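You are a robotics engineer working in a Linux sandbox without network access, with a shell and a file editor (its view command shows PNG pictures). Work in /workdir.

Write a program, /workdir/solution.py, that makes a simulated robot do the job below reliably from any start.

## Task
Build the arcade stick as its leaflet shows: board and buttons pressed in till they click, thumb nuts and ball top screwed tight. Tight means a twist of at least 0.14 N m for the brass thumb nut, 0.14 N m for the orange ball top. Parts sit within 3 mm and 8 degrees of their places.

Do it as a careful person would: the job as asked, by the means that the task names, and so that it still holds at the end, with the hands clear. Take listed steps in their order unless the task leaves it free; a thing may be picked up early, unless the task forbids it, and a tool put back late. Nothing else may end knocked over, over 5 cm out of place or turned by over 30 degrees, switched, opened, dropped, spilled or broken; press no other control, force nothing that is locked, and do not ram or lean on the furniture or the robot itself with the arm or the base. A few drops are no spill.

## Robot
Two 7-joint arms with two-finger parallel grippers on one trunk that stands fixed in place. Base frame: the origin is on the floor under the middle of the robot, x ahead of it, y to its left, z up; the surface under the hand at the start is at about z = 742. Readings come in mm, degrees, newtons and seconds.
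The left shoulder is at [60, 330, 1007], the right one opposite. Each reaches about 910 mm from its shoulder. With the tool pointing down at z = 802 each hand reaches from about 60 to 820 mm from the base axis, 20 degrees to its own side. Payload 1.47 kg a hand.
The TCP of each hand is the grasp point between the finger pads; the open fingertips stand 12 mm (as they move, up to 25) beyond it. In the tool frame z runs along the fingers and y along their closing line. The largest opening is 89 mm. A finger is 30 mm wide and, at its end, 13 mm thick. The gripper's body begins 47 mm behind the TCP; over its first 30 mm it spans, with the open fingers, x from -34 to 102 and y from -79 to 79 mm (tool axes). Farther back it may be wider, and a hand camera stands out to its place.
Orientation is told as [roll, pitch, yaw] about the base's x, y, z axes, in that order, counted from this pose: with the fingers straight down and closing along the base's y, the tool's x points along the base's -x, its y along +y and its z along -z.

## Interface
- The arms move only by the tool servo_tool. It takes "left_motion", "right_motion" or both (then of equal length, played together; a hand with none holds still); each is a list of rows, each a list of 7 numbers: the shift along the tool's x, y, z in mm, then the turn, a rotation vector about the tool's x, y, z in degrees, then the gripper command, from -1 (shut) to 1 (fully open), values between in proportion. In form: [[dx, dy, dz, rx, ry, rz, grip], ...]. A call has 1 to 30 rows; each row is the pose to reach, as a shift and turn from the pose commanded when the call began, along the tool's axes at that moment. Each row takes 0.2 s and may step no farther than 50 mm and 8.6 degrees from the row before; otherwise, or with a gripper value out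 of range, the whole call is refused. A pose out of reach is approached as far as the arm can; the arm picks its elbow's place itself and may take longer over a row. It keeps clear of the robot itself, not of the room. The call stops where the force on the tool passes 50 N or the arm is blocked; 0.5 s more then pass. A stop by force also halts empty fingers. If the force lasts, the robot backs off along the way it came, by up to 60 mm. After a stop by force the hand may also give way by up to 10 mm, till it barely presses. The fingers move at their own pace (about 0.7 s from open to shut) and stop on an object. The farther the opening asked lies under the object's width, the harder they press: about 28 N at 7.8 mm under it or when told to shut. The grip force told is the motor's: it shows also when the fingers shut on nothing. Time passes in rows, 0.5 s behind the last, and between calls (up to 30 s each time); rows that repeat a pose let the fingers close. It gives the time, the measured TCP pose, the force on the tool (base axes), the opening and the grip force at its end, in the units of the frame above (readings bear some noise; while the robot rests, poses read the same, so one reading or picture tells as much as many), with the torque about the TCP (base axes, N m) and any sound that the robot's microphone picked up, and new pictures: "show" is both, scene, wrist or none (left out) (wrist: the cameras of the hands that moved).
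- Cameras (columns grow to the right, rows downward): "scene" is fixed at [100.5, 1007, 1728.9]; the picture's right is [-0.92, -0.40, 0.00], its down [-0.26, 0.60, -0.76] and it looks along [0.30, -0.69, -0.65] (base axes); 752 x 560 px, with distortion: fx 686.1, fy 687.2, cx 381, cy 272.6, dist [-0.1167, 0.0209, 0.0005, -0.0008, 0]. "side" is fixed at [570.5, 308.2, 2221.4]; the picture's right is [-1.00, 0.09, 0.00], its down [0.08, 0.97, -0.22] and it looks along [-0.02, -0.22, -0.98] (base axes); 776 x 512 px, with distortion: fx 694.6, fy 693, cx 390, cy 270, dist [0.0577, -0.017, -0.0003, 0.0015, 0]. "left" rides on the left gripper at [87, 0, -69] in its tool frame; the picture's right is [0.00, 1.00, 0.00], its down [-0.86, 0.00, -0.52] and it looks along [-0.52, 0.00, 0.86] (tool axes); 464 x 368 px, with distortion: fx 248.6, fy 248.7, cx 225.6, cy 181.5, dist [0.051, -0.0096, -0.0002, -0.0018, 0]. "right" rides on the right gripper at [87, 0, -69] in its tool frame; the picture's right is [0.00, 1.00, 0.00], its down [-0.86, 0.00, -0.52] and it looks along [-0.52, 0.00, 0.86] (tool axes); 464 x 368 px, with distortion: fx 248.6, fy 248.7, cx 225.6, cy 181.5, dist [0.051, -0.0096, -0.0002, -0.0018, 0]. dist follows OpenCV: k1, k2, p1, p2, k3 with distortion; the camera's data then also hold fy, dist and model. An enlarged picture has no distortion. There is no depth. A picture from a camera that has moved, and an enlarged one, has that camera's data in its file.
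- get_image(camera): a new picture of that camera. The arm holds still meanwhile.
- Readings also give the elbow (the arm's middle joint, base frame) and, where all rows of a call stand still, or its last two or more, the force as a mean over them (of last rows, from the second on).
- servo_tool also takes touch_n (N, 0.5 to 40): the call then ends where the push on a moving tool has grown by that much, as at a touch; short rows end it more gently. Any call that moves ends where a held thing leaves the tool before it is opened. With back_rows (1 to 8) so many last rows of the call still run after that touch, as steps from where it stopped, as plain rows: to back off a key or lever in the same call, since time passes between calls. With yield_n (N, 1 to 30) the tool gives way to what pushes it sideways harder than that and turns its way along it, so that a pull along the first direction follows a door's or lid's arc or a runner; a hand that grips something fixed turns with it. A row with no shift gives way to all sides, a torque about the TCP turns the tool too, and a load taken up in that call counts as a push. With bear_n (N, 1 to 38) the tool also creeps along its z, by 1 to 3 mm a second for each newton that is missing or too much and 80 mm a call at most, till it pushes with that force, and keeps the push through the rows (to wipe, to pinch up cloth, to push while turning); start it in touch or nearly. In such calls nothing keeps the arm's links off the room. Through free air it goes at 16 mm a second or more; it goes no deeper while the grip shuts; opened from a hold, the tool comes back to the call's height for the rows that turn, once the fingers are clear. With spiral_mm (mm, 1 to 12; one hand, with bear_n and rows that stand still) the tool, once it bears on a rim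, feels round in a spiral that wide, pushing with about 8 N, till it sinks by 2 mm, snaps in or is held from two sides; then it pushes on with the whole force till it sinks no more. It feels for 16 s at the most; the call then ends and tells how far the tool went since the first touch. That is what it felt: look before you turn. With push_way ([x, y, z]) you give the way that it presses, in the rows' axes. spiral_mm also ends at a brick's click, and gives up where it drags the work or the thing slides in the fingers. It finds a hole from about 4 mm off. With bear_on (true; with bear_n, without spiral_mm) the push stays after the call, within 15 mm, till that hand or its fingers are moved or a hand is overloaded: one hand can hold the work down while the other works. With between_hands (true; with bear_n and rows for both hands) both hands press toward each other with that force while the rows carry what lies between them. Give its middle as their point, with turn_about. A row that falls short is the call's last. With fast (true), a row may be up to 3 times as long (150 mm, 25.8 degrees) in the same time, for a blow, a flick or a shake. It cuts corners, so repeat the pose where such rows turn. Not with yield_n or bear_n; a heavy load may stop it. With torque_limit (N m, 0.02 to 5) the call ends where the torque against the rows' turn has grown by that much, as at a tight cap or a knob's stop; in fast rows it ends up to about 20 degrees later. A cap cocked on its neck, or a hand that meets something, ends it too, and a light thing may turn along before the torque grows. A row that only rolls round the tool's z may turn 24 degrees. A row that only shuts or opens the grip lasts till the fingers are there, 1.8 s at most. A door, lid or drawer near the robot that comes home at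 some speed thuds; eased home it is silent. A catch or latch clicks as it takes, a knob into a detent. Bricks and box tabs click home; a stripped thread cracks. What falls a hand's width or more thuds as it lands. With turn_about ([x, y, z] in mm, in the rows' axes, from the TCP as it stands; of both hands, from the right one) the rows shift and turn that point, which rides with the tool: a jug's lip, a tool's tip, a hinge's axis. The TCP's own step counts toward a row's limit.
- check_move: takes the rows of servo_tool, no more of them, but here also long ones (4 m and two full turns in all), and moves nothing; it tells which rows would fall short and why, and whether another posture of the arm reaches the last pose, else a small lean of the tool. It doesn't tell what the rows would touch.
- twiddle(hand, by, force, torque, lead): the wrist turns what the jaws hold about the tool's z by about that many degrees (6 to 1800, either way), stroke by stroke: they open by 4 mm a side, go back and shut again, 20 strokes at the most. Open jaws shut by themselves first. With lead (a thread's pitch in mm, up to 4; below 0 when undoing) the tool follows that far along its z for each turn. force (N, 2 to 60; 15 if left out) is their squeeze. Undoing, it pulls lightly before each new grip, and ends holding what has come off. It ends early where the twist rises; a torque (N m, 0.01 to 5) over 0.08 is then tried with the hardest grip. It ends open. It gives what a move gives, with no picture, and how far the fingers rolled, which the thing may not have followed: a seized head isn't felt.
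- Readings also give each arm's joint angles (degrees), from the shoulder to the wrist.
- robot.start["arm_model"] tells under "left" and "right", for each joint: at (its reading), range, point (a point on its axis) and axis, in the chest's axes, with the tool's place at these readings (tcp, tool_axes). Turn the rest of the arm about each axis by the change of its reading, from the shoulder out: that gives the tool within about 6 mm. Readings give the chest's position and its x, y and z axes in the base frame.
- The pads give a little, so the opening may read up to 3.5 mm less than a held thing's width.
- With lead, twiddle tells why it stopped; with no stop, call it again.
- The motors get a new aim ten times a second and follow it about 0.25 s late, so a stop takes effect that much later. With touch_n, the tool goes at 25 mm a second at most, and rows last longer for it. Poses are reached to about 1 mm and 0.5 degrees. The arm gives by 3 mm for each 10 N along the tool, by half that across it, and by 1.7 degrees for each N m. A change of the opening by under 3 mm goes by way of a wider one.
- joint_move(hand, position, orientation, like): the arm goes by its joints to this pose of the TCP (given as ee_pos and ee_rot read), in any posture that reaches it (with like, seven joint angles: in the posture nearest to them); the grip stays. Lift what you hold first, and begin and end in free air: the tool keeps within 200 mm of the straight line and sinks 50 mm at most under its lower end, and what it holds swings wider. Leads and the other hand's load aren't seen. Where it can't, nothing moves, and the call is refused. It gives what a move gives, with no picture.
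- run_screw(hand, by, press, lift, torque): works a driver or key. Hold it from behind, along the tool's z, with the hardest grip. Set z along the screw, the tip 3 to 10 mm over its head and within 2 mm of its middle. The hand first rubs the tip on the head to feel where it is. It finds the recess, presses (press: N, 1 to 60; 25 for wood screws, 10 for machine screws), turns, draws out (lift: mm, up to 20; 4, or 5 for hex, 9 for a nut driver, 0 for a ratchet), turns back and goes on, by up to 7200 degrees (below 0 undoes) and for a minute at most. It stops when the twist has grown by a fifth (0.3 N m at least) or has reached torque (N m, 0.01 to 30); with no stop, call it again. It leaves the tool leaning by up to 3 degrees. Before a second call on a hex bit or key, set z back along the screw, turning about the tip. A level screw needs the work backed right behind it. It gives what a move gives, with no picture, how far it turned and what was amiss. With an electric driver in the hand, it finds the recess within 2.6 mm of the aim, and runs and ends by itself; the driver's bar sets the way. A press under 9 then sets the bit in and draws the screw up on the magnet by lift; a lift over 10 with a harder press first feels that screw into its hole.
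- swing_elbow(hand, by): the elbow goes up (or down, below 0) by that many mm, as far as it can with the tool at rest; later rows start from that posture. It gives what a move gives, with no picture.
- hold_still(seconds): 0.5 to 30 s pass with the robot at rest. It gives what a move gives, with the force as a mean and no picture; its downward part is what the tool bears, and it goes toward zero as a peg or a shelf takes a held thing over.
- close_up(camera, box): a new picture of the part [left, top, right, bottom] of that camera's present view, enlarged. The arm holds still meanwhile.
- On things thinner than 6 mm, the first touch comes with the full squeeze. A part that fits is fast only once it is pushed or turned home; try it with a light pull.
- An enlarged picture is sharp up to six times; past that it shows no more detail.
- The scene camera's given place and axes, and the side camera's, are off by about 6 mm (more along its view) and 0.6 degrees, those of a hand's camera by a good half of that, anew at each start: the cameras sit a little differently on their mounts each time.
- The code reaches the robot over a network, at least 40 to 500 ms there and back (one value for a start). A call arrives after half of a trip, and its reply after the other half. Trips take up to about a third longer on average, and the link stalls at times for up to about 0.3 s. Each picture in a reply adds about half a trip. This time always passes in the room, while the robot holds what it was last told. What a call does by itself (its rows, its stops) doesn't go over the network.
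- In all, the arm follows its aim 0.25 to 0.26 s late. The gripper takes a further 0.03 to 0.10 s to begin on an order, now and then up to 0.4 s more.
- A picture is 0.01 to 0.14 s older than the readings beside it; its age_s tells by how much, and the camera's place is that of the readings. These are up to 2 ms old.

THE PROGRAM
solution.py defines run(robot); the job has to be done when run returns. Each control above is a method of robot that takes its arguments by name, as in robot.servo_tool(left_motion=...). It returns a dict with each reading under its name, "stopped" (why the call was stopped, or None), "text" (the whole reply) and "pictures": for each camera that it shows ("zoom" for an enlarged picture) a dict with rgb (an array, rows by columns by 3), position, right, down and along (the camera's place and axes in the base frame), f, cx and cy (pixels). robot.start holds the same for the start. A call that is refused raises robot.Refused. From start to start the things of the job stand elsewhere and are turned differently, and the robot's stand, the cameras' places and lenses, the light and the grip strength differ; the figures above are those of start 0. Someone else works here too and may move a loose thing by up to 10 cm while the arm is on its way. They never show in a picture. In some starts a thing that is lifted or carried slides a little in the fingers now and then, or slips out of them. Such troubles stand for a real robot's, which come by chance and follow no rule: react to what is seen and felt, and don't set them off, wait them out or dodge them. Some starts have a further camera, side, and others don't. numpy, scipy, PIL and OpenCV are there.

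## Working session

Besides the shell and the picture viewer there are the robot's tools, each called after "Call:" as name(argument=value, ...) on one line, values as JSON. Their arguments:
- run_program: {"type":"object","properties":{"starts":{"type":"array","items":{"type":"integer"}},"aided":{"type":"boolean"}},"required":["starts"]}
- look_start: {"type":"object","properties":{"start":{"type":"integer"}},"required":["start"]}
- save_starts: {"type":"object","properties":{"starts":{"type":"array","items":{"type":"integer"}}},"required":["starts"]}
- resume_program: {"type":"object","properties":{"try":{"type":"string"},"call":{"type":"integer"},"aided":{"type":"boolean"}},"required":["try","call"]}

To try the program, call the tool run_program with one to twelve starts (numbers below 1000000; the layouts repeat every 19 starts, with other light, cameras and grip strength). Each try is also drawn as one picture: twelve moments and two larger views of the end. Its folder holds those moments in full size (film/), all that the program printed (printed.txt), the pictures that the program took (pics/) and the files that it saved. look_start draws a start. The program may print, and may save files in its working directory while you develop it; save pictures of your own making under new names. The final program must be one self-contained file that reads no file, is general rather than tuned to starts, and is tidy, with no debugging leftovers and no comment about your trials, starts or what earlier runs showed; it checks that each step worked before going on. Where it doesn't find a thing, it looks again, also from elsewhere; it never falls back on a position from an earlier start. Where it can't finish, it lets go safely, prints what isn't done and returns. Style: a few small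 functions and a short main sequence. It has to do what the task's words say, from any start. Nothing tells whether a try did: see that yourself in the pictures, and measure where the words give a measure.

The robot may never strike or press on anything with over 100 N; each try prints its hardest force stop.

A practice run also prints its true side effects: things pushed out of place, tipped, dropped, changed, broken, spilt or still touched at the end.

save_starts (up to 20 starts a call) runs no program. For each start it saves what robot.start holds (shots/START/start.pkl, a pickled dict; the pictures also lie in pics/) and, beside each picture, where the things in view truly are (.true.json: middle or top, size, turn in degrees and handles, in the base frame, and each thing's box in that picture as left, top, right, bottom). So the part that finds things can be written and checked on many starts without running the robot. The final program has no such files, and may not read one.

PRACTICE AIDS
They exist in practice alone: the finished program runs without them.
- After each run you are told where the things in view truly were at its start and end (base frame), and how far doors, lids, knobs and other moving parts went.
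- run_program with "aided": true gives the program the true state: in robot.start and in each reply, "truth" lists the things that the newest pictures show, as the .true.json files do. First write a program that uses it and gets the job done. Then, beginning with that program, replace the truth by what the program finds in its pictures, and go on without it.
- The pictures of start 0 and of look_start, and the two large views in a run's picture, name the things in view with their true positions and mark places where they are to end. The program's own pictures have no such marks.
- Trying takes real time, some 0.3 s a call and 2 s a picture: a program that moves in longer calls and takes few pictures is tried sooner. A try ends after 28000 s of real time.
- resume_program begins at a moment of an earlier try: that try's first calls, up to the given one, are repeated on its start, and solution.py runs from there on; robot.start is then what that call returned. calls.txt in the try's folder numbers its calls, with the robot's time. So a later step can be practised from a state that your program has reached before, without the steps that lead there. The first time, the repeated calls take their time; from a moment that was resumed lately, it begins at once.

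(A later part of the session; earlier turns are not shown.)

```bash
cd /workdir && cat src/a_geometry.py src/b_kit.py
```

```text
from dataclasses import dataclass
from functools import cached_property, lru_cache

import cv2
import numpy as np
from scipy import ndimage
from scipy.spatial.transform import Rotation

UP = np.array([0.0, 0.0, 1.0])
inv = np.linalg.inv
norm = np.linalg.norm


# ---------------------------------------------------------------- geometry

def unit(v):
    return np.asarray(v, float) / norm(v)


def wrap(angle, period=360.0):
    return (angle + period / 2) % period - period / 2


def frame(origin=(0, 0, 0), turn=(0, 0, 0)):
    """A pose as a 4 x 4 matrix, from its origin and a rotation vector in degrees."""
    pose = np.eye(4)
    pose[:3, :3], pose[:3, 3] = Rotation.from_rotvec(np.array(turn, float), degrees=True).as_matrix(), origin
    return pose


def upright(origin, yaw=0.0):
    return frame(origin, yaw * UP)


def turn_of(pose):
    return Rotation.from_matrix(pose[:3, :3]).as_rotvec(degrees=True)


def yaw_of(pose):
    return np.degrees(np.arctan2(pose[1, 0], pose[0, 0]))


def tilt_of(pose):
    return np.degrees(np.arccos(np.clip(pose[2, 2], -1, 1)))


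def carry(pose, points):
    return np.asarray(points, float) @ pose[:3, :3].T + pose[:3, 3]


def nudged(pose, shift=(0, 0, 0), turn=(0, 0, 0)):
    """The pose shifted and turned about its own origin, both along the base's axes."""
    return frame(pose[:3, 3] + shift, turn) @ frame(turn=turn_of(pose))


def raised(pose, height):
    return nudged(pose, height * UP)


def tool_pose(tcp, yaw=0.0, pitch=0.0, roll=0.0):
    turn = Rotation.from_euler("xyz", [roll, pitch, yaw], degrees=True).as_rotvec(degrees=True)
    return frame(tcp, turn) @ frame(turn=(0, 180, 0))


def fingertip(opening):
    """How far the fingertips stand beyond the TCP."""
    return np.sqrt(55 ** 2 - (opening / 2 - 8.9) ** 2) - 30.0


# Edges are rows of a point and the edge's direction there.

def circle(centre, radius, count=24):
    a = (np.arange(count) + 0.5) * 2 * np.pi / count
    return np.c_[np.asarray(centre) + radius * np.c_[np.cos(a), np.sin(a), 0 * a], -np.sin(a), np.cos(a), 0 * a]


def line(start, end, step):
    way = np.subtract(end, start)
    count = max(1, int(norm(way) / step))
    return np.c_[start + np.outer((np.arange(count) + 0.5) / count, way), np.tile(unit(way), (count, 1))]


def polyline(corners, z, step):
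    return np.vstack([line((*a, z), (*b, z), step) for a, b in zip(corners, corners[1:])])


def rectangle(x, y, width, depth, z, step):
    signs = [(-1, -1), (1, -1), (1, 1), (-1, 1), (-1, -1)]
    return polyline([(x + a * width / 2, y + b * depth / 2) for a, b in signs], z, step)


def placed(pose, edges):
    return np.c_[carry(pose, edges[:, :3]), edges[:, 3:] @ pose[:3, :3].T]


class Shape:
    """Cylinders (x, y, radius, bottom, top), boxes (x, y, width, depth, bottom, top), spheres and drawn edges."""

    def __init__(self, cylinders=(), boxes=(), spheres=(), marks=(), step=2.0):
        self.cylinders, self.boxes, self.spheres, self.step = cylinders, boxes, spheres, step
        self.fixed = list(marks)
        for x, y, radius, *levels in cylinders:
            self.fixed += [circle((x, y, z), radius, max(10, int(6.3 * radius / step))) for z in levels]
        for *plan, bottom, top in boxes:
            self.fixed += [rectangle(*plan, z, step) for z in (bottom, top)]

    def contains(self, points, margin=0.0):
        x, y, z = np.moveaxis(points, -1, 0)
        inside = np.zeros(x.shape, bool)
        for cx, cy, radius, bottom, top in self.cylinders:
            inside |= (np.hypot(x - cx, y - cy) < radius + margin) & (z > bottom - margin) & (z < top + margin)
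        for cx, cy, width, depth, bottom, top in self.boxes:
            inside |= ((abs(x - cx) < width / 2 + margin) & (abs(y - cy) < depth / 2 + margin)
                       & (z > bottom - margin) & (z < top + margin))
        for height, radius in self.spheres:
            inside |= np.hypot(np.hypot(x, y), z - height) < radius + margin
        return inside

    @cached_property
    def core(self):
        """Points that lie well inside."""
        points = np.random.default_rng(0).uniform((-35, -35, 0), (35, 35, 35), (40000, 3))
        return points[self.contains(points, -0.7)][:40]

    def hides(self, points, eye, depths=np.geomspace(0.4, 90, 36)):
        way = (eye - points) / norm(eye - points, axis=1, keepdims=True)
        return self.contains(points[:, None] + way[:, None] * depths[:, None], -0.1).any(1)

    def outline(self, eye):
        """The edges that are seen from the eye."""
        edges = list(self.fixed)
        for x, y, radius, bottom, top in self.cylinders:
            bearing = np.arctan2(eye[1] - y, eye[0] - x)
            spread = np.arccos(radius / max(radius, np.hypot(eye[0] - x, eye[1] - y)))
            for a in (bearing - spread, bearing + spread):
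                at = (x + radius * np.cos(a), y + radius * np.sin(a))
                edges.append(line((*at, bottom), (*at, top), self.step))
        for height, radius in self.spheres:
            way = eye - height * UP
            share = radius / norm(way)
            facing = frame(height * UP, Rotation.align_vectors([way], [UP])[0].as_rotvec(degrees=True))
            edges.append(placed(facing, circle((0, 0, radius * share), radius * np.sqrt(1 - share ** 2), 60)))
        edges = np.vstack(edges)
        return edges[~self.hides(edges[:, :3], eye)]


# ---------------------------------------------------------------- the kit, in mm above each part's underside

HOLES = {"red": [(-10, 5), (-10, -33)], "yellow": [(26, 19), (26, -19)], "green": [(62, 19), (62, -19)],
         "blue": [(98, 13), (98, -25)], "white": [(-30, 58), (6, 58)]}
STUDS = [(-118, 68), (-118, -68), (118, 68), (118, -68)]
SHAFT = (-80, -4)
POSTS = (40, 8)
STRIPE = [[(-130, -44.6), (-41.5, -44.6), (-20.7, -60.6), (130, -60.6)],
          [(-130, -53.0), (-46.7, -53.0), (-25.9, -69.0), (130, -69.0)]]
SIGNS = [(a, b) for a in (-1, 1) for b in (-1, 1)]
TRAY, STAND, RIM = 8.0, 20.0, 50.0

# Hue in degrees, saturation and brightness, each from and to.
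COLOURS = {"red": [-15, 10, 0.45, 1, 30, 999], "orange": [10, 35, 0.55, 1, 30, 999], "yellow": [36, 62, 0.33, 1, 30, 999],
           "green": [110, 170, 0.35, 1, 30, 999], "blue": [205, 240, 0.45, 1, 30, 999], "white": [-99, 360, 0, 0.14, 90, 999],
           "black": [-99, 360, 0, 1, 0, 95], "mat": [170, 215, 0.12, 0.45, 50, 999], "wood": [25, 62, 0.22, 0.62, 70, 999]}


@dataclass(eq=False)
class Part:
    name: str
    shape: Shape
    colour: str = None
    height: float = 0.0
    radius: float = 0.0
    width: float = 0.0                # between the fingers
    tips: float = 0.0                 # height of the fingertips in the grip
    period: float = 0.0               # turn after which it looks the same; 0 for round parts
    levels: tuple = (0.0, TRAY)       # heights above the bench at which it may stand
    tumbles: bool = False


def button(colour, bore):
    shape = Shape(cylinders=[(0, 0, bore - 0.45, 1, 25), (0, 0, bore + 1.6, 25, 27.5), (0, 0, bore - 2.6, 27.5, 31.7)])
    return Part(colour + " button", shape, colour, 32, bore + 1.6, 2 * bore + 3.2, 20, tumbles=True)


CASE = Part("case", Shape(
    cylinders=[(POSTS[0] + 26 * a, POSTS[1] + 14 * b, 3.9, 8, 14) for a, b in SIGNS],
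    boxes=[(128.5 * s, 0, 3, 160, 0, RIM) for s in (-1, 1)] + [(0, 78.5 * s, 260, 3, 0, RIM) for s in (-1, 1)]
    + [(*stud, 18, 18, 8, RIM) for stud in STUDS] + [(SHAFT[0] + 30 * s, SHAFT[1], 3.2, 63, 8, 18) for s in (-1, 1)]
    + [(SHAFT[0], SHAFT[1] + 30 * s, 63, 3.2, 8, 18) for s in (-1, 1)], step=4), height=RIM, radius=150, period=360, levels=(0,))
PANEL = Part("top panel", Shape(
    marks=[circle((*hole, 3), 12 if colour == "white" else 15) for colour in HOLES for hole in HOLES[colour]]
    + [circle((*stud, 3), 3, 8) for stud in STUDS] + [circle((*SHAFT, 3), 12), circle((*SHAFT, 3), 29, 60)]
    + [polyline(side, 3, 3) for side in STRIPE] + [rectangle(0, 0, 260, 160, 3, 8)]), height=3, radius=150, period=360, levels=(STAND,))
LEVER = Part("lever unit", Shape(
    cylinders=[(0, 0, 4.4, 42, 72), (0, 0, 3, 72, 81)], boxes=[(0, 0, 55.2, 55.2, 0, 21), (0, 0, 55.8, 55.8, 41, 42)],
    marks=[circle((21 * a, 21 * b, 42), 2.5, 12) for a, b in SIGNS], step=3), None, 82, 40, 56, 25, period=90)
BOARD = Part("board", Shape(
    boxes=[(0, 0, 62, 37.6, 0, 1.6), (0, -15.2, 52, 6, 1.6, 8.6), (0, 14, 12.5, 9.4, 1.6, 9.1)],
    marks=[circle((26 * s, 14, 1.6), 2, 12) for s in (-1, 1)]), "green", 9, 36, 62, -3.5, period=360, levels=(STAND, TRAY, 0))
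NUT = Part("thumb nut", Shape(
    cylinders=[(0, 0, 6.5, 0, 3), (0, 0, 10.75, 3, 12)], marks=[circle((0, 0, 12), 2.8, 16), circle((0, 0, 0), 3.6, 16)],
    step=1.2), "yellow", 12, 11, 21.5, 3.5, tumbles=True)
BUTTONS = {colour: button(colour, 12 if colour == "white" else 15) for colour in HOLES}
SLEEVE = Part("sleeve", Shape(cylinders=[(0, 0, 6.25, 0, 29.4)], marks=[circle((0, 0, z), 4.75) for z in (0, 29.4)], step=1.5),
              "orange", 29.4, 6.25, 12.5, 12, tumbles=True)
WASHER = Part("dust washer", Shape(cylinders=[(0, 0, 18.9, 0, 2)], marks=[circle((0, 0, z), 7) for z in (0, 2)]),
              "black", 2, 19, 37.8, -2, levels=(STAND, TRAY, 0))
BALL = Part("ball top", Shape(spheres=[(16.0, 17.4)]), "orange", 33.4, 17.4, 34.8, 8)
```

```bash
cd /workdir && cat src/c_pictures.py src/d_bench.py offl.py t4.py
```

```text
# ---------------------------------------------------------------- pictures

class View:
    """An undistorted picture, with the poses of the tool and the camera."""

    def __init__(self, picture, tool, mount, opening, gains):
        self.rgb = (picture["rgb"] * gains).astype(np.float32)
        self.f, self.centre = picture["f"], np.array([picture["cx"], picture["cy"]]) - 0.5
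        self.tool, self.camera, self.opening = tool, tool @ mount, opening

    @property
    def eye(self):
        return self.camera[:3, 3]

    def project(self, points):
        local = (np.asarray(points) - self.eye) @ self.camera[:3, :3]
        return self.centre + self.f * local[..., :2] / np.maximum(local[..., 2:], 1)

    def sample(self, image, points):
        return cv2.remap(image, np.float32(self.project(points)), None, cv2.INTER_LINEAR)

    @cached_property
    def clear(self):
        """1 where the picture isn't hidden by the fingers."""
        mask, tip = np.zeros(self.rgb.shape[:2], np.uint8), fingertip(self.opening)
        mask[3:-3, 3:-3] = 1
        for side in (-1, 1):
            for near, far, back, front in [(-1, 7, 40, -1), (-1, 15, 40, 8), (-6, 30, 90, 34)]:
                corners = [(x, side * (self.opening / 2 + y), tip - z) for x in (-16, 16) for y in (near, far) for z in (back, front)]
                cv2.fillConvexPoly(mask, cv2.convexHull(np.int32(self.project(carry(self.tool, corners)))), 0)
        return np.float32(mask)

    def coloured(self, colour):
        hsv = cv2.cvtColor(cv2.GaussianBlur(self.rgb, None, 0.7), cv2.COLOR_RGB2HSV)
        hsv[..., 0] = (hsv[..., 0] + 60) % 360 - 60
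        return np.float32(np.all((hsv >= COLOURS[colour][::2]) & (hsv <= COLOURS[colour][1::2]), axis=2))

    def outline(self, shape, pose):
        """The shape's edges that this picture shows, in the shape's own frame."""
        edges = shape.outline(carry(inv(pose), self.eye))
        return edges[self.sample(self.clear, carry(pose, edges[None, :, :3]))[0] > 0.9]

    def find_edges(self, edges, reach):
        """For each edge point: the nearest sharp change of colour across it, the normal, and whether there is one."""
        at = self.project(edges[:, :3])
        along = self.project(edges[:, :3] + 0.1 * edges[:, 3:]) - at
        along /= norm(along, axis=1, keepdims=True) + 1e-9
        normal, steps = along[:, ::-1] * [1, -1], np.arange(-reach - 1, reach + 1.01, 0.5)
        grid = at[:, None] + steps[:, None] * normal[:, None]
        profile = sum(cv2.remap(self.rgb, np.float32(grid + side * along[:, None]), None, cv2.INTER_LINEAR,
                                borderMode=cv2.BORDER_REPLICATE) for side in (-1, 0, 1)) / 3
        slope, steps = norm(profile[:, 2:] - profile[:, :-2], axis=2), steps[1:-1]
        best = (np.sqrt(slope) * np.exp(-0.4 * (steps / reach) ** 2))[:, 1:-1].argmax(1) + 1
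        before, peak, after = (slope[np.arange(len(best)), best + k] for k in (-1, 0, 1))
        offset = steps[best] + 0.25 * np.clip((before - after) / np.minimum(before - 2 * peak + after, -1e-6), -2, 2)
        return at + offset[:, None] * normal, normal, (peak > 6) & (peak >= before) & (peak >= after)


def fit_step(model, x, reach, stiffness):
    """Moves x so that the edges of model(x), a list of (view, edges), come onto the pictures' edges."""
    found = [view.find_edges(edges, reach) for view, edges in model(x)]
    good = np.concatenate([f[2] for f in found])

    def misses(x):
        return np.concatenate([((view.project(edges[:, :3]) - pixels) * normal).sum(1)
                               for (view, edges), (pixels, normal, _) in zip(model(x), found)])

    miss = misses(x)
    slope = np.array([misses(x + 0.01 * e) - miss for e in np.eye(len(x))]).T / 0.01
    step, spring = 0 * x, np.diag(stiffness + 0 * x)
    for width in np.geomspace(reach, max(0.5, reach / 5), 6):
        weighted = slope.T * good / (1 + ((miss + slope @ step) / width) ** 2)
        step = -np.linalg.solve(weighted @ slope + spring, weighted @ miss + spring @ x)
    return x + step, np.mean(good & (abs(miss + slope @ step) < 1.5))


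FLAT = np.array([0.01, 0.01, 1e5, 1e5, 1e5, 0.01])
FREE = np.full(6, 0.01)


def fit_pose(views, shape, guess, stiffness=FLAT, reaches=(12, 8, 5, 3, 2)):
    """The pose near the guess at which the shape matches the views, and the share of its edges that match."""
    x, quality = np.zeros(6), 0.0
    for reach in reaches:
        seen = [(view, view.outline(shape, nudged(guess, x[:3], x[3:]))) for view in views]
        seen = [(view, edges) for view, edges in seen if len(edges) > 10]
        if not seen:
            return guess, 0.0
        x, quality = fit_step(lambda x: [(view, placed(nudged(guess, x[:3], x[3:]), edges)) for view, edges in seen],
                              x, reach, stiffness)
    return nudged(guess, x[:3], x[3:]), quality


# ---------------------------------------------------------------- the map of the bench

CELL = 2.0
GRID = np.stack(np.mgrid[160:900:CELL, -640:580:CELL, 0:1], -1)[:, :, 0]


def cell_of(points):
    cells = np.round((np.asarray(points)[..., :2] - GRID[0, 0, :2]) / CELL).astype(int)
    return tuple(np.moveaxis(np.clip(cells, 0, np.array(GRID.shape[:2]) - 1), -1, 0))


class BenchMap:
    """Edges, colours and heights over the bench, from views that overlap."""

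    def __init__(self, views, table):
        self.views, self.table = views, table
        self.edges, self.colours, self.masks = (lru_cache(40)(f) for f in (self.edges, self.colours, self.masks))

    def slices(self, images, z):
        """The images as they fall on the level z, each with a mask of the cells that it shows."""
        corners = np.float32([(0, 0), (0, 100), (100, 0), (100, 100)])
        for view, image in zip(self.views, images):
            cells = corners + np.float32(cell_of(view.eye)[::-1]) - 50
            pixels = view.project(np.c_[GRID[0, 0, :2] + CELL * cells[:, ::-1], [self.table + z] * 4])
            warp = cv2.getPerspectiveTransform(np.float32(pixels), cells)
            yield [cv2.warpPerspective(layer, warp, GRID.shape[1::-1]) for layer in (image, view.clear)]

    def masks(self, colour):
        return [view.coloured(colour) for view in self.views]

    def colours(self, colour, z):
        """The share of the views in which each cell has the colour."""
        layers = list(self.slices(self.masks(colour), z))
        return sum(layer * seen for layer, seen in layers) / (0.2 + sum(seen for _, seen in layers))

    def edges(self, z):
        """For four directions, the share of the views in which each cell has an edge."""
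        total, count = 0, 0.2
        for layer, seen in self.slices([view.rgb for view in self.views], z):
            seen, dx, dy = cv2.erode(seen, None), cv2.Sobel(layer, -1, 0, 1), cv2.Sobel(layer, -1, 1, 0)
            across = np.sqrt([cv2.transform(d * d, np.ones((1, 3))) for d in (dy, 0.7 * (dy - dx), dx, 0.7 * (dy + dx))])
            total, count = total + seen * np.clip((across - 0.6 * across[[2, 3, 0, 1]]) / 90, 0, 1), count + seen
        return total / count

    def match(self, part, pose, blur=0.0):
        """How well the part, shifted from this pose to each cell, matches the views."""
        def mean(points, layer):
            total = np.zeros(GRID.shape[:2], np.float32)
            for k, (x, y, z) in enumerate(points):
                shift = np.float32([[1, 0, -round(y / CELL)], [0, 1, -round(x / CELL)]])
                total += cv2.warpAffine(layer(k, 3 * round(z / 3)), shift, total.shape[::-1], flags=cv2.INTER_NEAREST)
            return total / len(points)

        edges = placed(pose, part.shape.outline(carry(inv(pose), 500 * UP)))
        edges = edges[abs(edges[:, 5]) < 0.8]
        edges = edges[::len(edges) // 120 + 1]
        bins = np.round(np.degrees(np.arctan2(edges[:, 4], edges[:, 3])) / 45).astype(int) % 4
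        score = mean(edges[:, :3], lambda k, z: self.edges(z)[bins[k]])
        if part.colour:
            score *= mean(carry(pose, part.shape.core), lambda k, z: self.colours(part.colour, z))
        return score

    def search(self, part, poses, count):
        """The best matches of the part in any of the poses, with their scores."""
        best, which = 0, 0
        for k, pose in enumerate(poses):
            score = self.match(part, pose)
            best, which = np.maximum(best, score), np.where(score > best, k, which)
        found = []
        for _ in range(count):
            cell = np.unravel_index(best.argmax(), best.shape)
            found.append((nudged(poses[which[cell]], GRID[cell] + self.table * UP), best[cell]))
            best[norm(GRID - GRID[cell], axis=2) < part.radius + 12] = 0
        return found


def standing(part):
    """The poses over the origin in which the part may stand upright."""
    yaws = np.arange(0, part.period, 350 / part.radius) if part.period else [0]
    return [upright(level * UP, yaw) for level in part.levels for yaw in yaws]


import os,glob
os.makedirs('/tmp/w',exist_ok=True); os.chdir('/tmp/w')
for f in sorted(glob.glob('/workdir/src/*.py')): exec(compile(open(f).read(),f,'exec'))
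exec(open('/workdir/dev.py').read())
os.chdir('/workdir')
MAT=np.array([146,172,183.])
def survey(s,cal=True,full=True):
    S=pickle.load(open(glob.glob(f'/workdir/runs/01[45]_start{s}/survey.pkl')[0],'rb'))
    V=[unpack(d) for d in S['views'] if (d['box']==(0,0,1,1))==full]
    for a in ('left','right'):
        px=np.vstack([v.rgb.reshape(-1,3) for v in V if v.arm==a]); r,g,b=px.T+8
        mat=np.median(px[(b>r*1.04)&(b<r*1.6)&(g>r*1.06)&(g>90)],0); gain=MAT/mat; gain/=gain[1]
        for v in V:
            if v.arm==a: v.rgb*=gain.astype(np.float32); v.camera=v.tool@S['mounts' if cal else 'mounts0'][a]
    return S,V
NAMES={'thumb nut':'brass thumb nut','red button':'red arcade button','yellow button':'yellow arcade button','green button':'green arcade button','sleeve':'orange shaft sleeve','dust washer':'black dust washer','board':'green encoder board','lever unit':'lever unit','top panel':'top panel','case':'arcade stick case'}
exec(open('/workdir/offl.py').read())
import sys
for s in map(int,sys.argv[1:]):
    S,V=survey(s); T=truth(s); M=BenchMap(V,742); o=f'{s}:'
    for part,n in [(PANEL,1),(CASE,1),(LEVER,1),(BOARD,1),(NUT,4),*[(b,2) for b in BUTTONS.values()],(SLEEVE,1),(WASHER,1),(BALL,1)]:
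        t=time.time(); F=M.search(part,standing(part),n+1); o+=f' {part.name[:5]}'+(f'({time.time()-t:.0f}s)' if time.time()-t>2 else '')
        for k,(p,q) in enumerate(F):
            tr=T.get(NAMES.get(part.name)); ok='' if tr is None else '+' if any(norm((p-x)[:2,3])<6 and (not part.period or abs(wrap(yaw_of(p)-yaw_of(x),part.period))<8) for x in tr) else '-'
            o+=(' |' if k==n else ' ')+f'{q*100:.0f}{ok}'
    print(o,flush=True)
```

```bash
cd /workdir && cat core.py
```

```text
import cv2
import numpy as np
from scipy.spatial.transform import Rotation

UP = np.array([0.0, 0.0, 1.0])
inv = np.linalg.inv
norm = np.linalg.norm


# ---------------------------------------------------------------- geometry

def unit(v):
    return np.asarray(v, float) / norm(v)


def wrap(angle, period=360.0):
    return (angle + period / 2) % period - period / 2


def frame(origin=(0, 0, 0), turn=(0, 0, 0)):
    """A pose as a 4 x 4 matrix, from its origin and a rotation vector in degrees."""
    pose = np.eye(4)
    pose[:3, :3], pose[:3, 3] = Rotation.from_rotvec(np.array(turn, float), degrees=True).as_matrix(), origin
    return pose


def upright(origin, yaw=0.0):
    return frame(origin, yaw * UP)


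def turn_of(pose):
    return Rotation.from_matrix(pose[:3, :3]).as_rotvec(degrees=True)


def yaw_of(pose):
    return np.degrees(np.arctan2(pose[1, 0], pose[0, 0]))


def tilt_of(pose):
    return np.degrees(np.arccos(np.clip(pose[2, 2], -1, 1)))


def carry(pose, points):
    return np.asarray(points, float) @ pose[:3, :3].T + pose[:3, 3]


def nudged(pose, shift=(0, 0, 0), turn=(0, 0, 0)):
    """The pose shifted and turned about its own origin, both along the base's axes."""
    return frame(pose[:3, 3] + shift, turn) @ frame(turn=turn_of(pose))


def raised(pose, height):
    return nudged(pose, height * UP)


def tool_pose(tcp, yaw=0.0, pitch=0.0, roll=0.0):
    turn = Rotation.from_euler("xyz", [roll, pitch, yaw], degrees=True).as_rotvec(degrees=True)
    return frame(tcp, turn) @ frame(turn=(0, 180, 0))


def fingertip(opening):
    """How far the fingertips stand beyond the TCP."""
    return np.sqrt(55 ** 2 - (opening / 2 - 8.9) ** 2) - 30.0


# Edges are rows of a point and the edge's direction there.

def circle(centre, radius, count=24):
    a = (np.arange(count) + 0.5) * 2 * np.pi / count
    return np.c_[np.asarray(centre) + radius * np.c_[np.cos(a), np.sin(a), 0 * a], -np.sin(a), np.cos(a), 0 * a]


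def line(start, end, step):
    way = np.subtract(end, start)
    count = max(1, int(norm(way) / step))
    return np.c_[start + np.outer((np.arange(count) + 0.5) / count, way), np.tile(unit(way), (count, 1))]


def polyline(corners, z, step):
    return np.vstack([line((*a, z), (*b, z), step) for a, b in zip(corners, corners[1:])])


def rectangle(x, y, width, depth, z, step):
    signs = [(-1, -1), (1, -1), (1, 1), (-1, 1), (-1, -1)]
    return polyline([(x + a * width / 2, y + b * depth / 2) for a, b in signs], z, step)


def placed(pose, edges):
    return np.c_[carry(pose, edges[:, :3]), edges[:, 3:] @ pose[:3, :3].T]


class Shape:
    """Cylinders (x, y, radius, bottom, top), boxes (x, y, width, depth, bottom, top), spheres and drawn edges."""

    def __init__(self, cylinders=(), boxes=(), spheres=(), marks=(), step=2.0):
        self.cylinders, self.boxes, self.spheres, self.step = cylinders, boxes, spheres, step
        self.fixed = list(marks)
        for x, y, radius, *levels in cylinders:
            self.fixed += [circle((x, y, z), radius, max(10, int(6.3 * radius / step))) for z in levels]
        for *plan, bottom, top in boxes:
            self.fixed += [rectangle(*plan, z, step) for z in (bottom, top)]

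    def contains(self, points, margin=0.0):
        x, y, z = np.moveaxis(points, -1, 0)
        inside = np.zeros(x.shape, bool)
        for cx, cy, radius, bottom, top in self.cylinders:
            inside |= (np.hypot(x - cx, y - cy) < radius + margin) & (z > bottom - margin) & (z < top + margin)
        for cx, cy, width, depth, bottom, top in self.boxes:
            inside |= ((abs(x - cx) < width / 2 + margin) & (abs(y - cy) < depth / 2 + margin)
                       & (z > bottom - margin) & (z < top + margin))
        for height, radius in self.spheres:
            inside |= np.hypot(np.hypot(x, y), z - height) < radius + margin
        return inside

    def hides(self, points, eye, depths=np.geomspace(0.4, 90, 36)):
        way = (eye - points) / norm(eye - points, axis=1, keepdims=True)
        return self.contains(points[:, None] + way[:, None] * depths[:, None], -0.1).any(1)

    def outline(self, eye):
        """The edges that are seen from the eye."""
        edges = list(self.fixed)
        for x, y, radius, bottom, top in self.cylinders:
            bearing = np.arctan2(eye[1] - y, eye[0] - x)
            spread = np.arccos(radius / max(radius, np.hypot(eye[0] - x, eye[1] - y)))
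            for a in (bearing - spread, bearing + spread):
                at = (x + radius * np.cos(a), y + radius * np.sin(a))
                edges.append(line((*at, bottom), (*at, top), self.step))
        for height, radius in self.spheres:
            way = eye - height * UP
            share = radius / norm(way)
            facing = frame(height * UP, Rotation.align_vectors([way], [UP])[0].as_rotvec(degrees=True))
            edges.append(placed(facing, circle((0, 0, radius * share), radius * np.sqrt(1 - share ** 2), 60)))
        edges = np.vstack(edges)
        return edges[~self.hides(edges[:, :3], eye)]


def fingers(opening):
    tip = fingertip(opening)
    return Shape(boxes=[box for s in (-1, 1) for box in [(0, s * (opening / 2 + 3), 32, 8, tip - 40, tip + 1),
                                                         (0, s * (opening / 2 + 7), 28, 16, tip - 40, tip - 8),
                                                         (0, s * (opening / 2 + 12), 32, 36, -80, tip - 34)]], step=99)


# ---------------------------------------------------------------- the kit, in mm above each part's underside

HOLES = {"red": [(-10, 5), (-10, -33)], "yellow": [(26, 19), (26, -19)], "green": [(62, 19), (62, -19)],
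         "blue": [(98, 13), (98, -25)], "white": [(-30, 58), (6, 58)]}
STUDS = [(-118, -68), (118, 68), (118, -68), (-118, 68)]
SHAFT = (-80, -4)
STRIPE = [[(-130, -44.6), (-41.5, -44.6), (-20.7, -60.6), (130, -60.6)],
          [(-130, -53.0), (-46.7, -53.0), (-25.9, -69.0), (130, -69.0)]]
SIGNS = [(a, b) for a in (-1, 1) for b in (-1, 1)]

PANEL = Shape(marks=[circle((*p, 3), 12 if colour == "white" else 15) for colour in HOLES for p in HOLES[colour]]
              + [circle((*p, 3), 3, 8) for p in STUDS] + [circle((*SHAFT, 3), 12), circle((*SHAFT, 3), 29, 60)]
              + [polyline(side, 3, 3) for side in STRIPE] + [rectangle(0, 0, 260, 160, 3, 8)])
CASE = Shape(cylinders=[(40 + 26 * a, 8 + 14 * b, 3.9, 8, 14) for a, b in SIGNS],
             boxes=[(128.5 * s, 0, 3, 160, 0, 50) for s in (-1, 1)] + [(0, 78.5 * s, 260, 3, 0, 50) for s in (-1, 1)]
             + [(*p, 18, 18, 8, 50) for p in STUDS] + [(-80 + 30 * s, -4, 3.2, 63, 8, 18) for s in (-1, 1)]
             + [(-80, -4 + 30 * s, 63, 3.2, 8, 18) for s in (-1, 1)], step=4)
LEVER = Shape(cylinders=[(0, 0, 4.4, 42, 72), (0, 0, 3, 72, 81)], boxes=[(0, 0, 55.2, 55.2, 0, 21), (0, 0, 55.8, 55.8, 41, 42)],
              marks=[circle((21 * a, 21 * b, 42), 2.5, 12) for a, b in SIGNS], step=3)
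BOARD = Shape(boxes=[(0, 0, 62, 37.6, 0, 1.6), (0, -15.2, 52, 6, 1.6, 8.6), (0, 14, 12.5, 9.4, 1.6, 9.1)],
              marks=[circle((26 * s, 14, 1.6), 2, 12) for s in (-1, 1)])
NUT = Shape(cylinders=[(0, 0, 6.5, 0, 3), (0, 0, 10.75, 3, 12)], marks=[circle((0, 0, 12), 2.8, 16), circle((0, 0, 0), 3.6, 16)], step=1.2)
BUTTON = Shape(cylinders=[(0, 0, 14.65, 0.3, 25), (0, 0, 16.6, 25, 27.5), (0, 0, 12.4, 27.5, 31.7)])
SLEEVE = Shape(cylinders=[(0, 0, 6.25, 0, 29.4)], marks=[circle((0, 0, z), 4.75) for z in (0, 29.4)], step=1.5)
WASHER = Shape(cylinders=[(0, 0, 18.9, 0, 2)], marks=[circle((0, 0, z), 7) for z in (0, 2)])
BALL = Shape(spheres=[(16.0, 17.4)])


# ---------------------------------------------------------------- pictures

class View:
    """An undistorted picture, with the poses of the tool and the camera."""

    def __init__(self, picture, tool, mount, opening):
        self.rgb = picture["rgb"].astype(np.float32)
        self.f, self.centre = picture["f"], np.array([picture["cx"], picture["cy"]]) - 0.5
        self.tool, self.camera, self.opening = tool, tool @ mount, opening

    @property
    def eye(self):
        return self.camera[:3, 3]

    def project(self, points):
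        local = (np.asarray(points) - self.eye) @ self.camera[:3, :3]
        return self.centre + self.f * local[..., :2] / local[..., 2:]

    def point_at(self, pixel, z):
        flat = (np.asarray(pixel) - self.centre) / self.f
        ray = np.concatenate([flat, np.ones_like(flat[..., :1])], -1) @ self.camera[:3, :3].T
        return self.eye + ray * (z - self.eye[2]) / ray[..., 2:]

    def shows(self, points, border=4):
        pixels, to_tool = self.project(points), inv(self.tool)
        inside = np.all((pixels > border) & (pixels < np.array(self.rgb.shape[1::-1]) - border - 1), axis=1)
        local, eye = carry(to_tool, points), carry(to_tool, self.eye)
        start = eye + (local - eye) * np.minimum(1, 150 / norm(local - eye, axis=1, keepdims=True))
        return inside & ~fingers(self.opening).hides(start, eye, np.arange(1.0, 90, 3))

    def outline(self, shape, pose):
        """The shape's edges that this picture shows, in the shape's own frame."""
        edges = shape.outline(carry(inv(pose), self.eye))
        return edges[self.shows(carry(pose, edges[:, :3]))]

    def find_edges(self, edges, reach):
        """For each edge point: the nearest sharp change of colour across it, the normal, and whether there is one."""
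        at = self.project(edges[:, :3])
        along = self.project(edges[:, :3] + 0.1 * edges[:, 3:]) - at
        along /= norm(along, axis=1, keepdims=True) + 1e-9
        normal, steps = along[:, ::-1] * [1, -1], np.arange(-reach - 1, reach + 1.01, 0.5)
        grid = at[:, None] + steps[:, None] * normal[:, None]
        profile = sum(cv2.remap(self.rgb, np.float32(grid + side * along[:, None]), None, cv2.INTER_LINEAR,
                                borderMode=cv2.BORDER_REPLICATE) for side in (-1, 0, 1)) / 3
        slope, steps = norm(profile[:, 2:] - profile[:, :-2], axis=2), steps[1:-1]
        best = (np.sqrt(slope) * np.exp(-0.4 * (steps / reach) ** 2))[:, 1:-1].argmax(1) + 1
        before, peak, after = (slope[np.arange(len(best)), best + k] for k in (-1, 0, 1))
        offset = steps[best] + 0.25 * np.clip((before - after) / np.minimum(before - 2 * peak + after, -1e-6), -2, 2)
        return at + offset[:, None] * normal, normal, (peak > 6) & (peak >= before) & (peak >= after)


def fit_step(model, x, reach, stiffness):
    """Moves x so that the edges of model(x), a list of (view, edges), come onto the pictures' edges."""
    found = [view.find_edges(edges, reach) for view, edges in model(x)]
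    good = np.concatenate([f[2] for f in found])

    def misses(x):
        return np.concatenate([((view.project(edges[:, :3]) - pixels) * normal).sum(1)
                               for (view, edges), (pixels, normal, _) in zip(model(x), found)])

    miss = misses(x)
    slope = np.array([misses(x + 0.01 * e) - miss for e in np.eye(len(x))]).T / 0.01
    step, spring = 0 * x, np.diag(stiffness + 0 * x)
    for width in np.geomspace(reach, max(0.5, reach / 5), 6):
        weighted = slope.T * good / (1 + ((miss + slope @ step) / width) ** 2)
        step = -np.linalg.solve(weighted @ slope + spring, weighted @ miss + spring @ x)
    return x + step, np.mean(good & (abs(miss + slope @ step) < 1.5))


FLAT = np.array([0.01, 0.01, 1e5, 1e5, 1e5, 0.01])
FREE = np.full(6, 0.01)


def fit_pose(views, shape, guess, stiffness=FLAT, reaches=(12, 8, 5, 3, 2)):
    """The pose near the guess at which the shape matches the views, and the share of its edges that match."""
    x, quality = np.zeros(6), 0.0
    for reach in reaches:
        seen = [(view, view.outline(shape, nudged(guess, x[:3], x[3:]))) for view in views]
        seen = [(view, edges) for view, edges in seen if len(edges) > 10]
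        if not seen:
            return guess, 0.0
        x, quality = fit_step(lambda x: [(view, placed(nudged(guess, x[:3], x[3:]), edges)) for view, edges in seen],
                              x, reach, stiffness)
    return nudged(guess, x[:3], x[3:]), quality


# ---------------------------------------------------------------- the arms

class Arm:
    def __init__(self, rig, name):
        self.rig, self.name, self.grip = rig, name, 1.0
        self.side = 1 if name == "left" else -1
        self.lens = lens = rig.reply["pictures"][name]
        camera = frame(lens["position"])
        camera[:3, :3] = np.array([lens["right"], lens["down"], lens["along"]]).T
        self.mount = inv(self.pose) @ nudged(camera)

    def read(self, key):
        return np.array(self.rig.reply[f"{self.name}_{key}"], float)

    @property
    def pose(self):
        return tool_pose(self.read("ee_pos"), *self.read("ee_rot")[::-1])

    @property
    def tcp(self):
        return self.read("ee_pos")

    @property
    def opening(self):
        return float(self.read("opening"))

    def rows(self, poses, step=45.0):
        """Rows of servo_tool that lead through the poses."""
        rows, last, back = [], self.pose, inv(self.pose)
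        for pose in poses:
            shift, spin = pose[:3, 3] - last[:3, 3], turn_of(pose @ inv(last))
            count = int(max(norm(shift) / step, norm(spin) / 8.2)) + 1
            for k in np.arange(1, count + 1) / count:
                row = back @ nudged(last, k * shift, k * spin)
                rows.append([*row[:3, 3], *turn_of(row), self.grip])
            last = pose
        return rows

    def play(self, rows, **options):
        return self.rig.call("servo_tool", **{self.name + "_motion": np.array(rows).tolist()}, **options)

    def move(self, *poses, step=45.0, rest=0, **options):
        for pose in poses:
            while True:
                rows = self.rows([pose], step)
                reply = self.play((rows + rows[-1:] * rest)[:30], **options)
                if reply["stopped"]:
                    return reply
                if len(rows) <= 30:
                    break
        return reply

    def settle(self, pose, tolerance=0.35, tries=5):
        """Comes down onto the pose in short steps, each of which takes out the sideways error of the last."""
        for k in range(tries, -1, -1):
            aim = raised(pose, 0.6 * k)
            if k < tries:
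                aim[:2, 3] += 0.3 * (self.tcp - pose[:3, 3])[:2]
            self.move(aim, step=20)
            if norm((self.tcp - pose[:3, 3])[:2]) < tolerance:
                break

    def set_opening(self, width):
        self.grip = float(np.clip(2 * width / 88.8 - 1, -1, 1))

    def work_fingers(self, width):
        self.set_opening(width)
        return self.play([[0, 0, 0, 0, 0, 0, self.grip]])

    def facing(self, point, distance, yaw, pitch=0.0):
        """The tool's pose from which its camera has the point in the middle of the picture."""
        return tool_pose(point - carry(tool_pose((0, 0, 0), yaw, pitch) @ self.mount, (0, 0, distance)), yaw, pitch)

    def picture(self, box):
        """An enlarged picture of the box, which is given in shares of the camera's width and height."""
        box = np.round(box * np.tile(self.lens["rgb"].shape[1::-1], 2))
        reply = self.rig.robot.close_up(camera=self.name, box=[int(v) for v in box])
        return View(reply["pictures"]["zoom"], self.pose, self.mount, self.opening)

    def look(self, point=None, radius=None):
        """A picture of the whole view, or of the given radius round the point."""
        if point is None:
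            return self.picture([0, 0, 1, 1])
        lens, size = self.lens, np.array(self.lens["rgb"].shape[1::-1])
        local = carry(inv(self.pose @ self.mount), point)
        flat = local[:2] / local[2]
        middle = (lens["f"] * flat * (1 + lens["dist"][0] * flat @ flat) + [lens["cx"], lens["cy"]]) / size
        half = np.clip(lens["f"] * radius / local[2] / size[1], 1 / 12, 1 / 2)
        middle = np.clip(middle, half, 1 - half)
        return self.picture(np.r_[middle - half, middle + half])


class Rig:
    def __init__(self, robot):
        self.robot, self.reply = robot, robot.start
        self.left, self.right = Arm(self, "left"), Arm(self, "right")

    def call(self, control, **arguments):
        self.reply = getattr(self.robot, control)(**arguments)
        return self.reply


def calibrate(arm, panel):
    """Fits the camera's place on the hand, and the panel's pose, to views of the panel from many sides."""
    views = []
    for distance, yaw, pitch, spot, radius, aside in [
            (330, 0, 20, (0, 0), 120, 90), (330, 0, 0, (0, 0), 120, -90), (160, 0, 0, (-60, -15), 50, 0),
            (250, 90, -20, (-60, -15), 80, 0), (160, 180, 0, (-60, -15), 50, 0), (160, 180, 0, (20, -20), 50, 0),
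            (330, 180, 25, (0, 0), 120, -70)]:
        point = carry(panel, (*spot, 3))
        arm.move(arm.facing(point + (0, aside, 0), distance, arm.side * yaw, pitch), rest=2)
        views.append(arm.look(point, radius))
    mount, x = arm.mount, np.zeros(10)

    def model(x):
        for view in views:
            view.camera = view.tool @ mount @ frame(x[4:7], x[7:])
        return [(view, placed(nudged(panel, x[:3], x[3] * UP), edges)) for view, edges in zip(views, outlines)]

    outlines = [view.outline(PANEL, panel) for view in views]
    for reach, scale in [(10, 0), (6, 0), (4, 0), (12, 1), (8, 1), (5, 1), (3, 1), (2, 1)]:
        outlines = [view.outline(PANEL, nudged(panel, x[:3], x[3] * UP))[:None if scale or view.f < 550 else 1] for view in views]
        x, quality = fit_step(model, x, reach, np.r_[0.01, 0.01, 1e4, [0.01] * 7])
    arm.mount = mount @ frame(x[4:7], x[7:])
    arm.calib_views = views
    return nudged(panel, x[:3], x[3] * UP), quality
```

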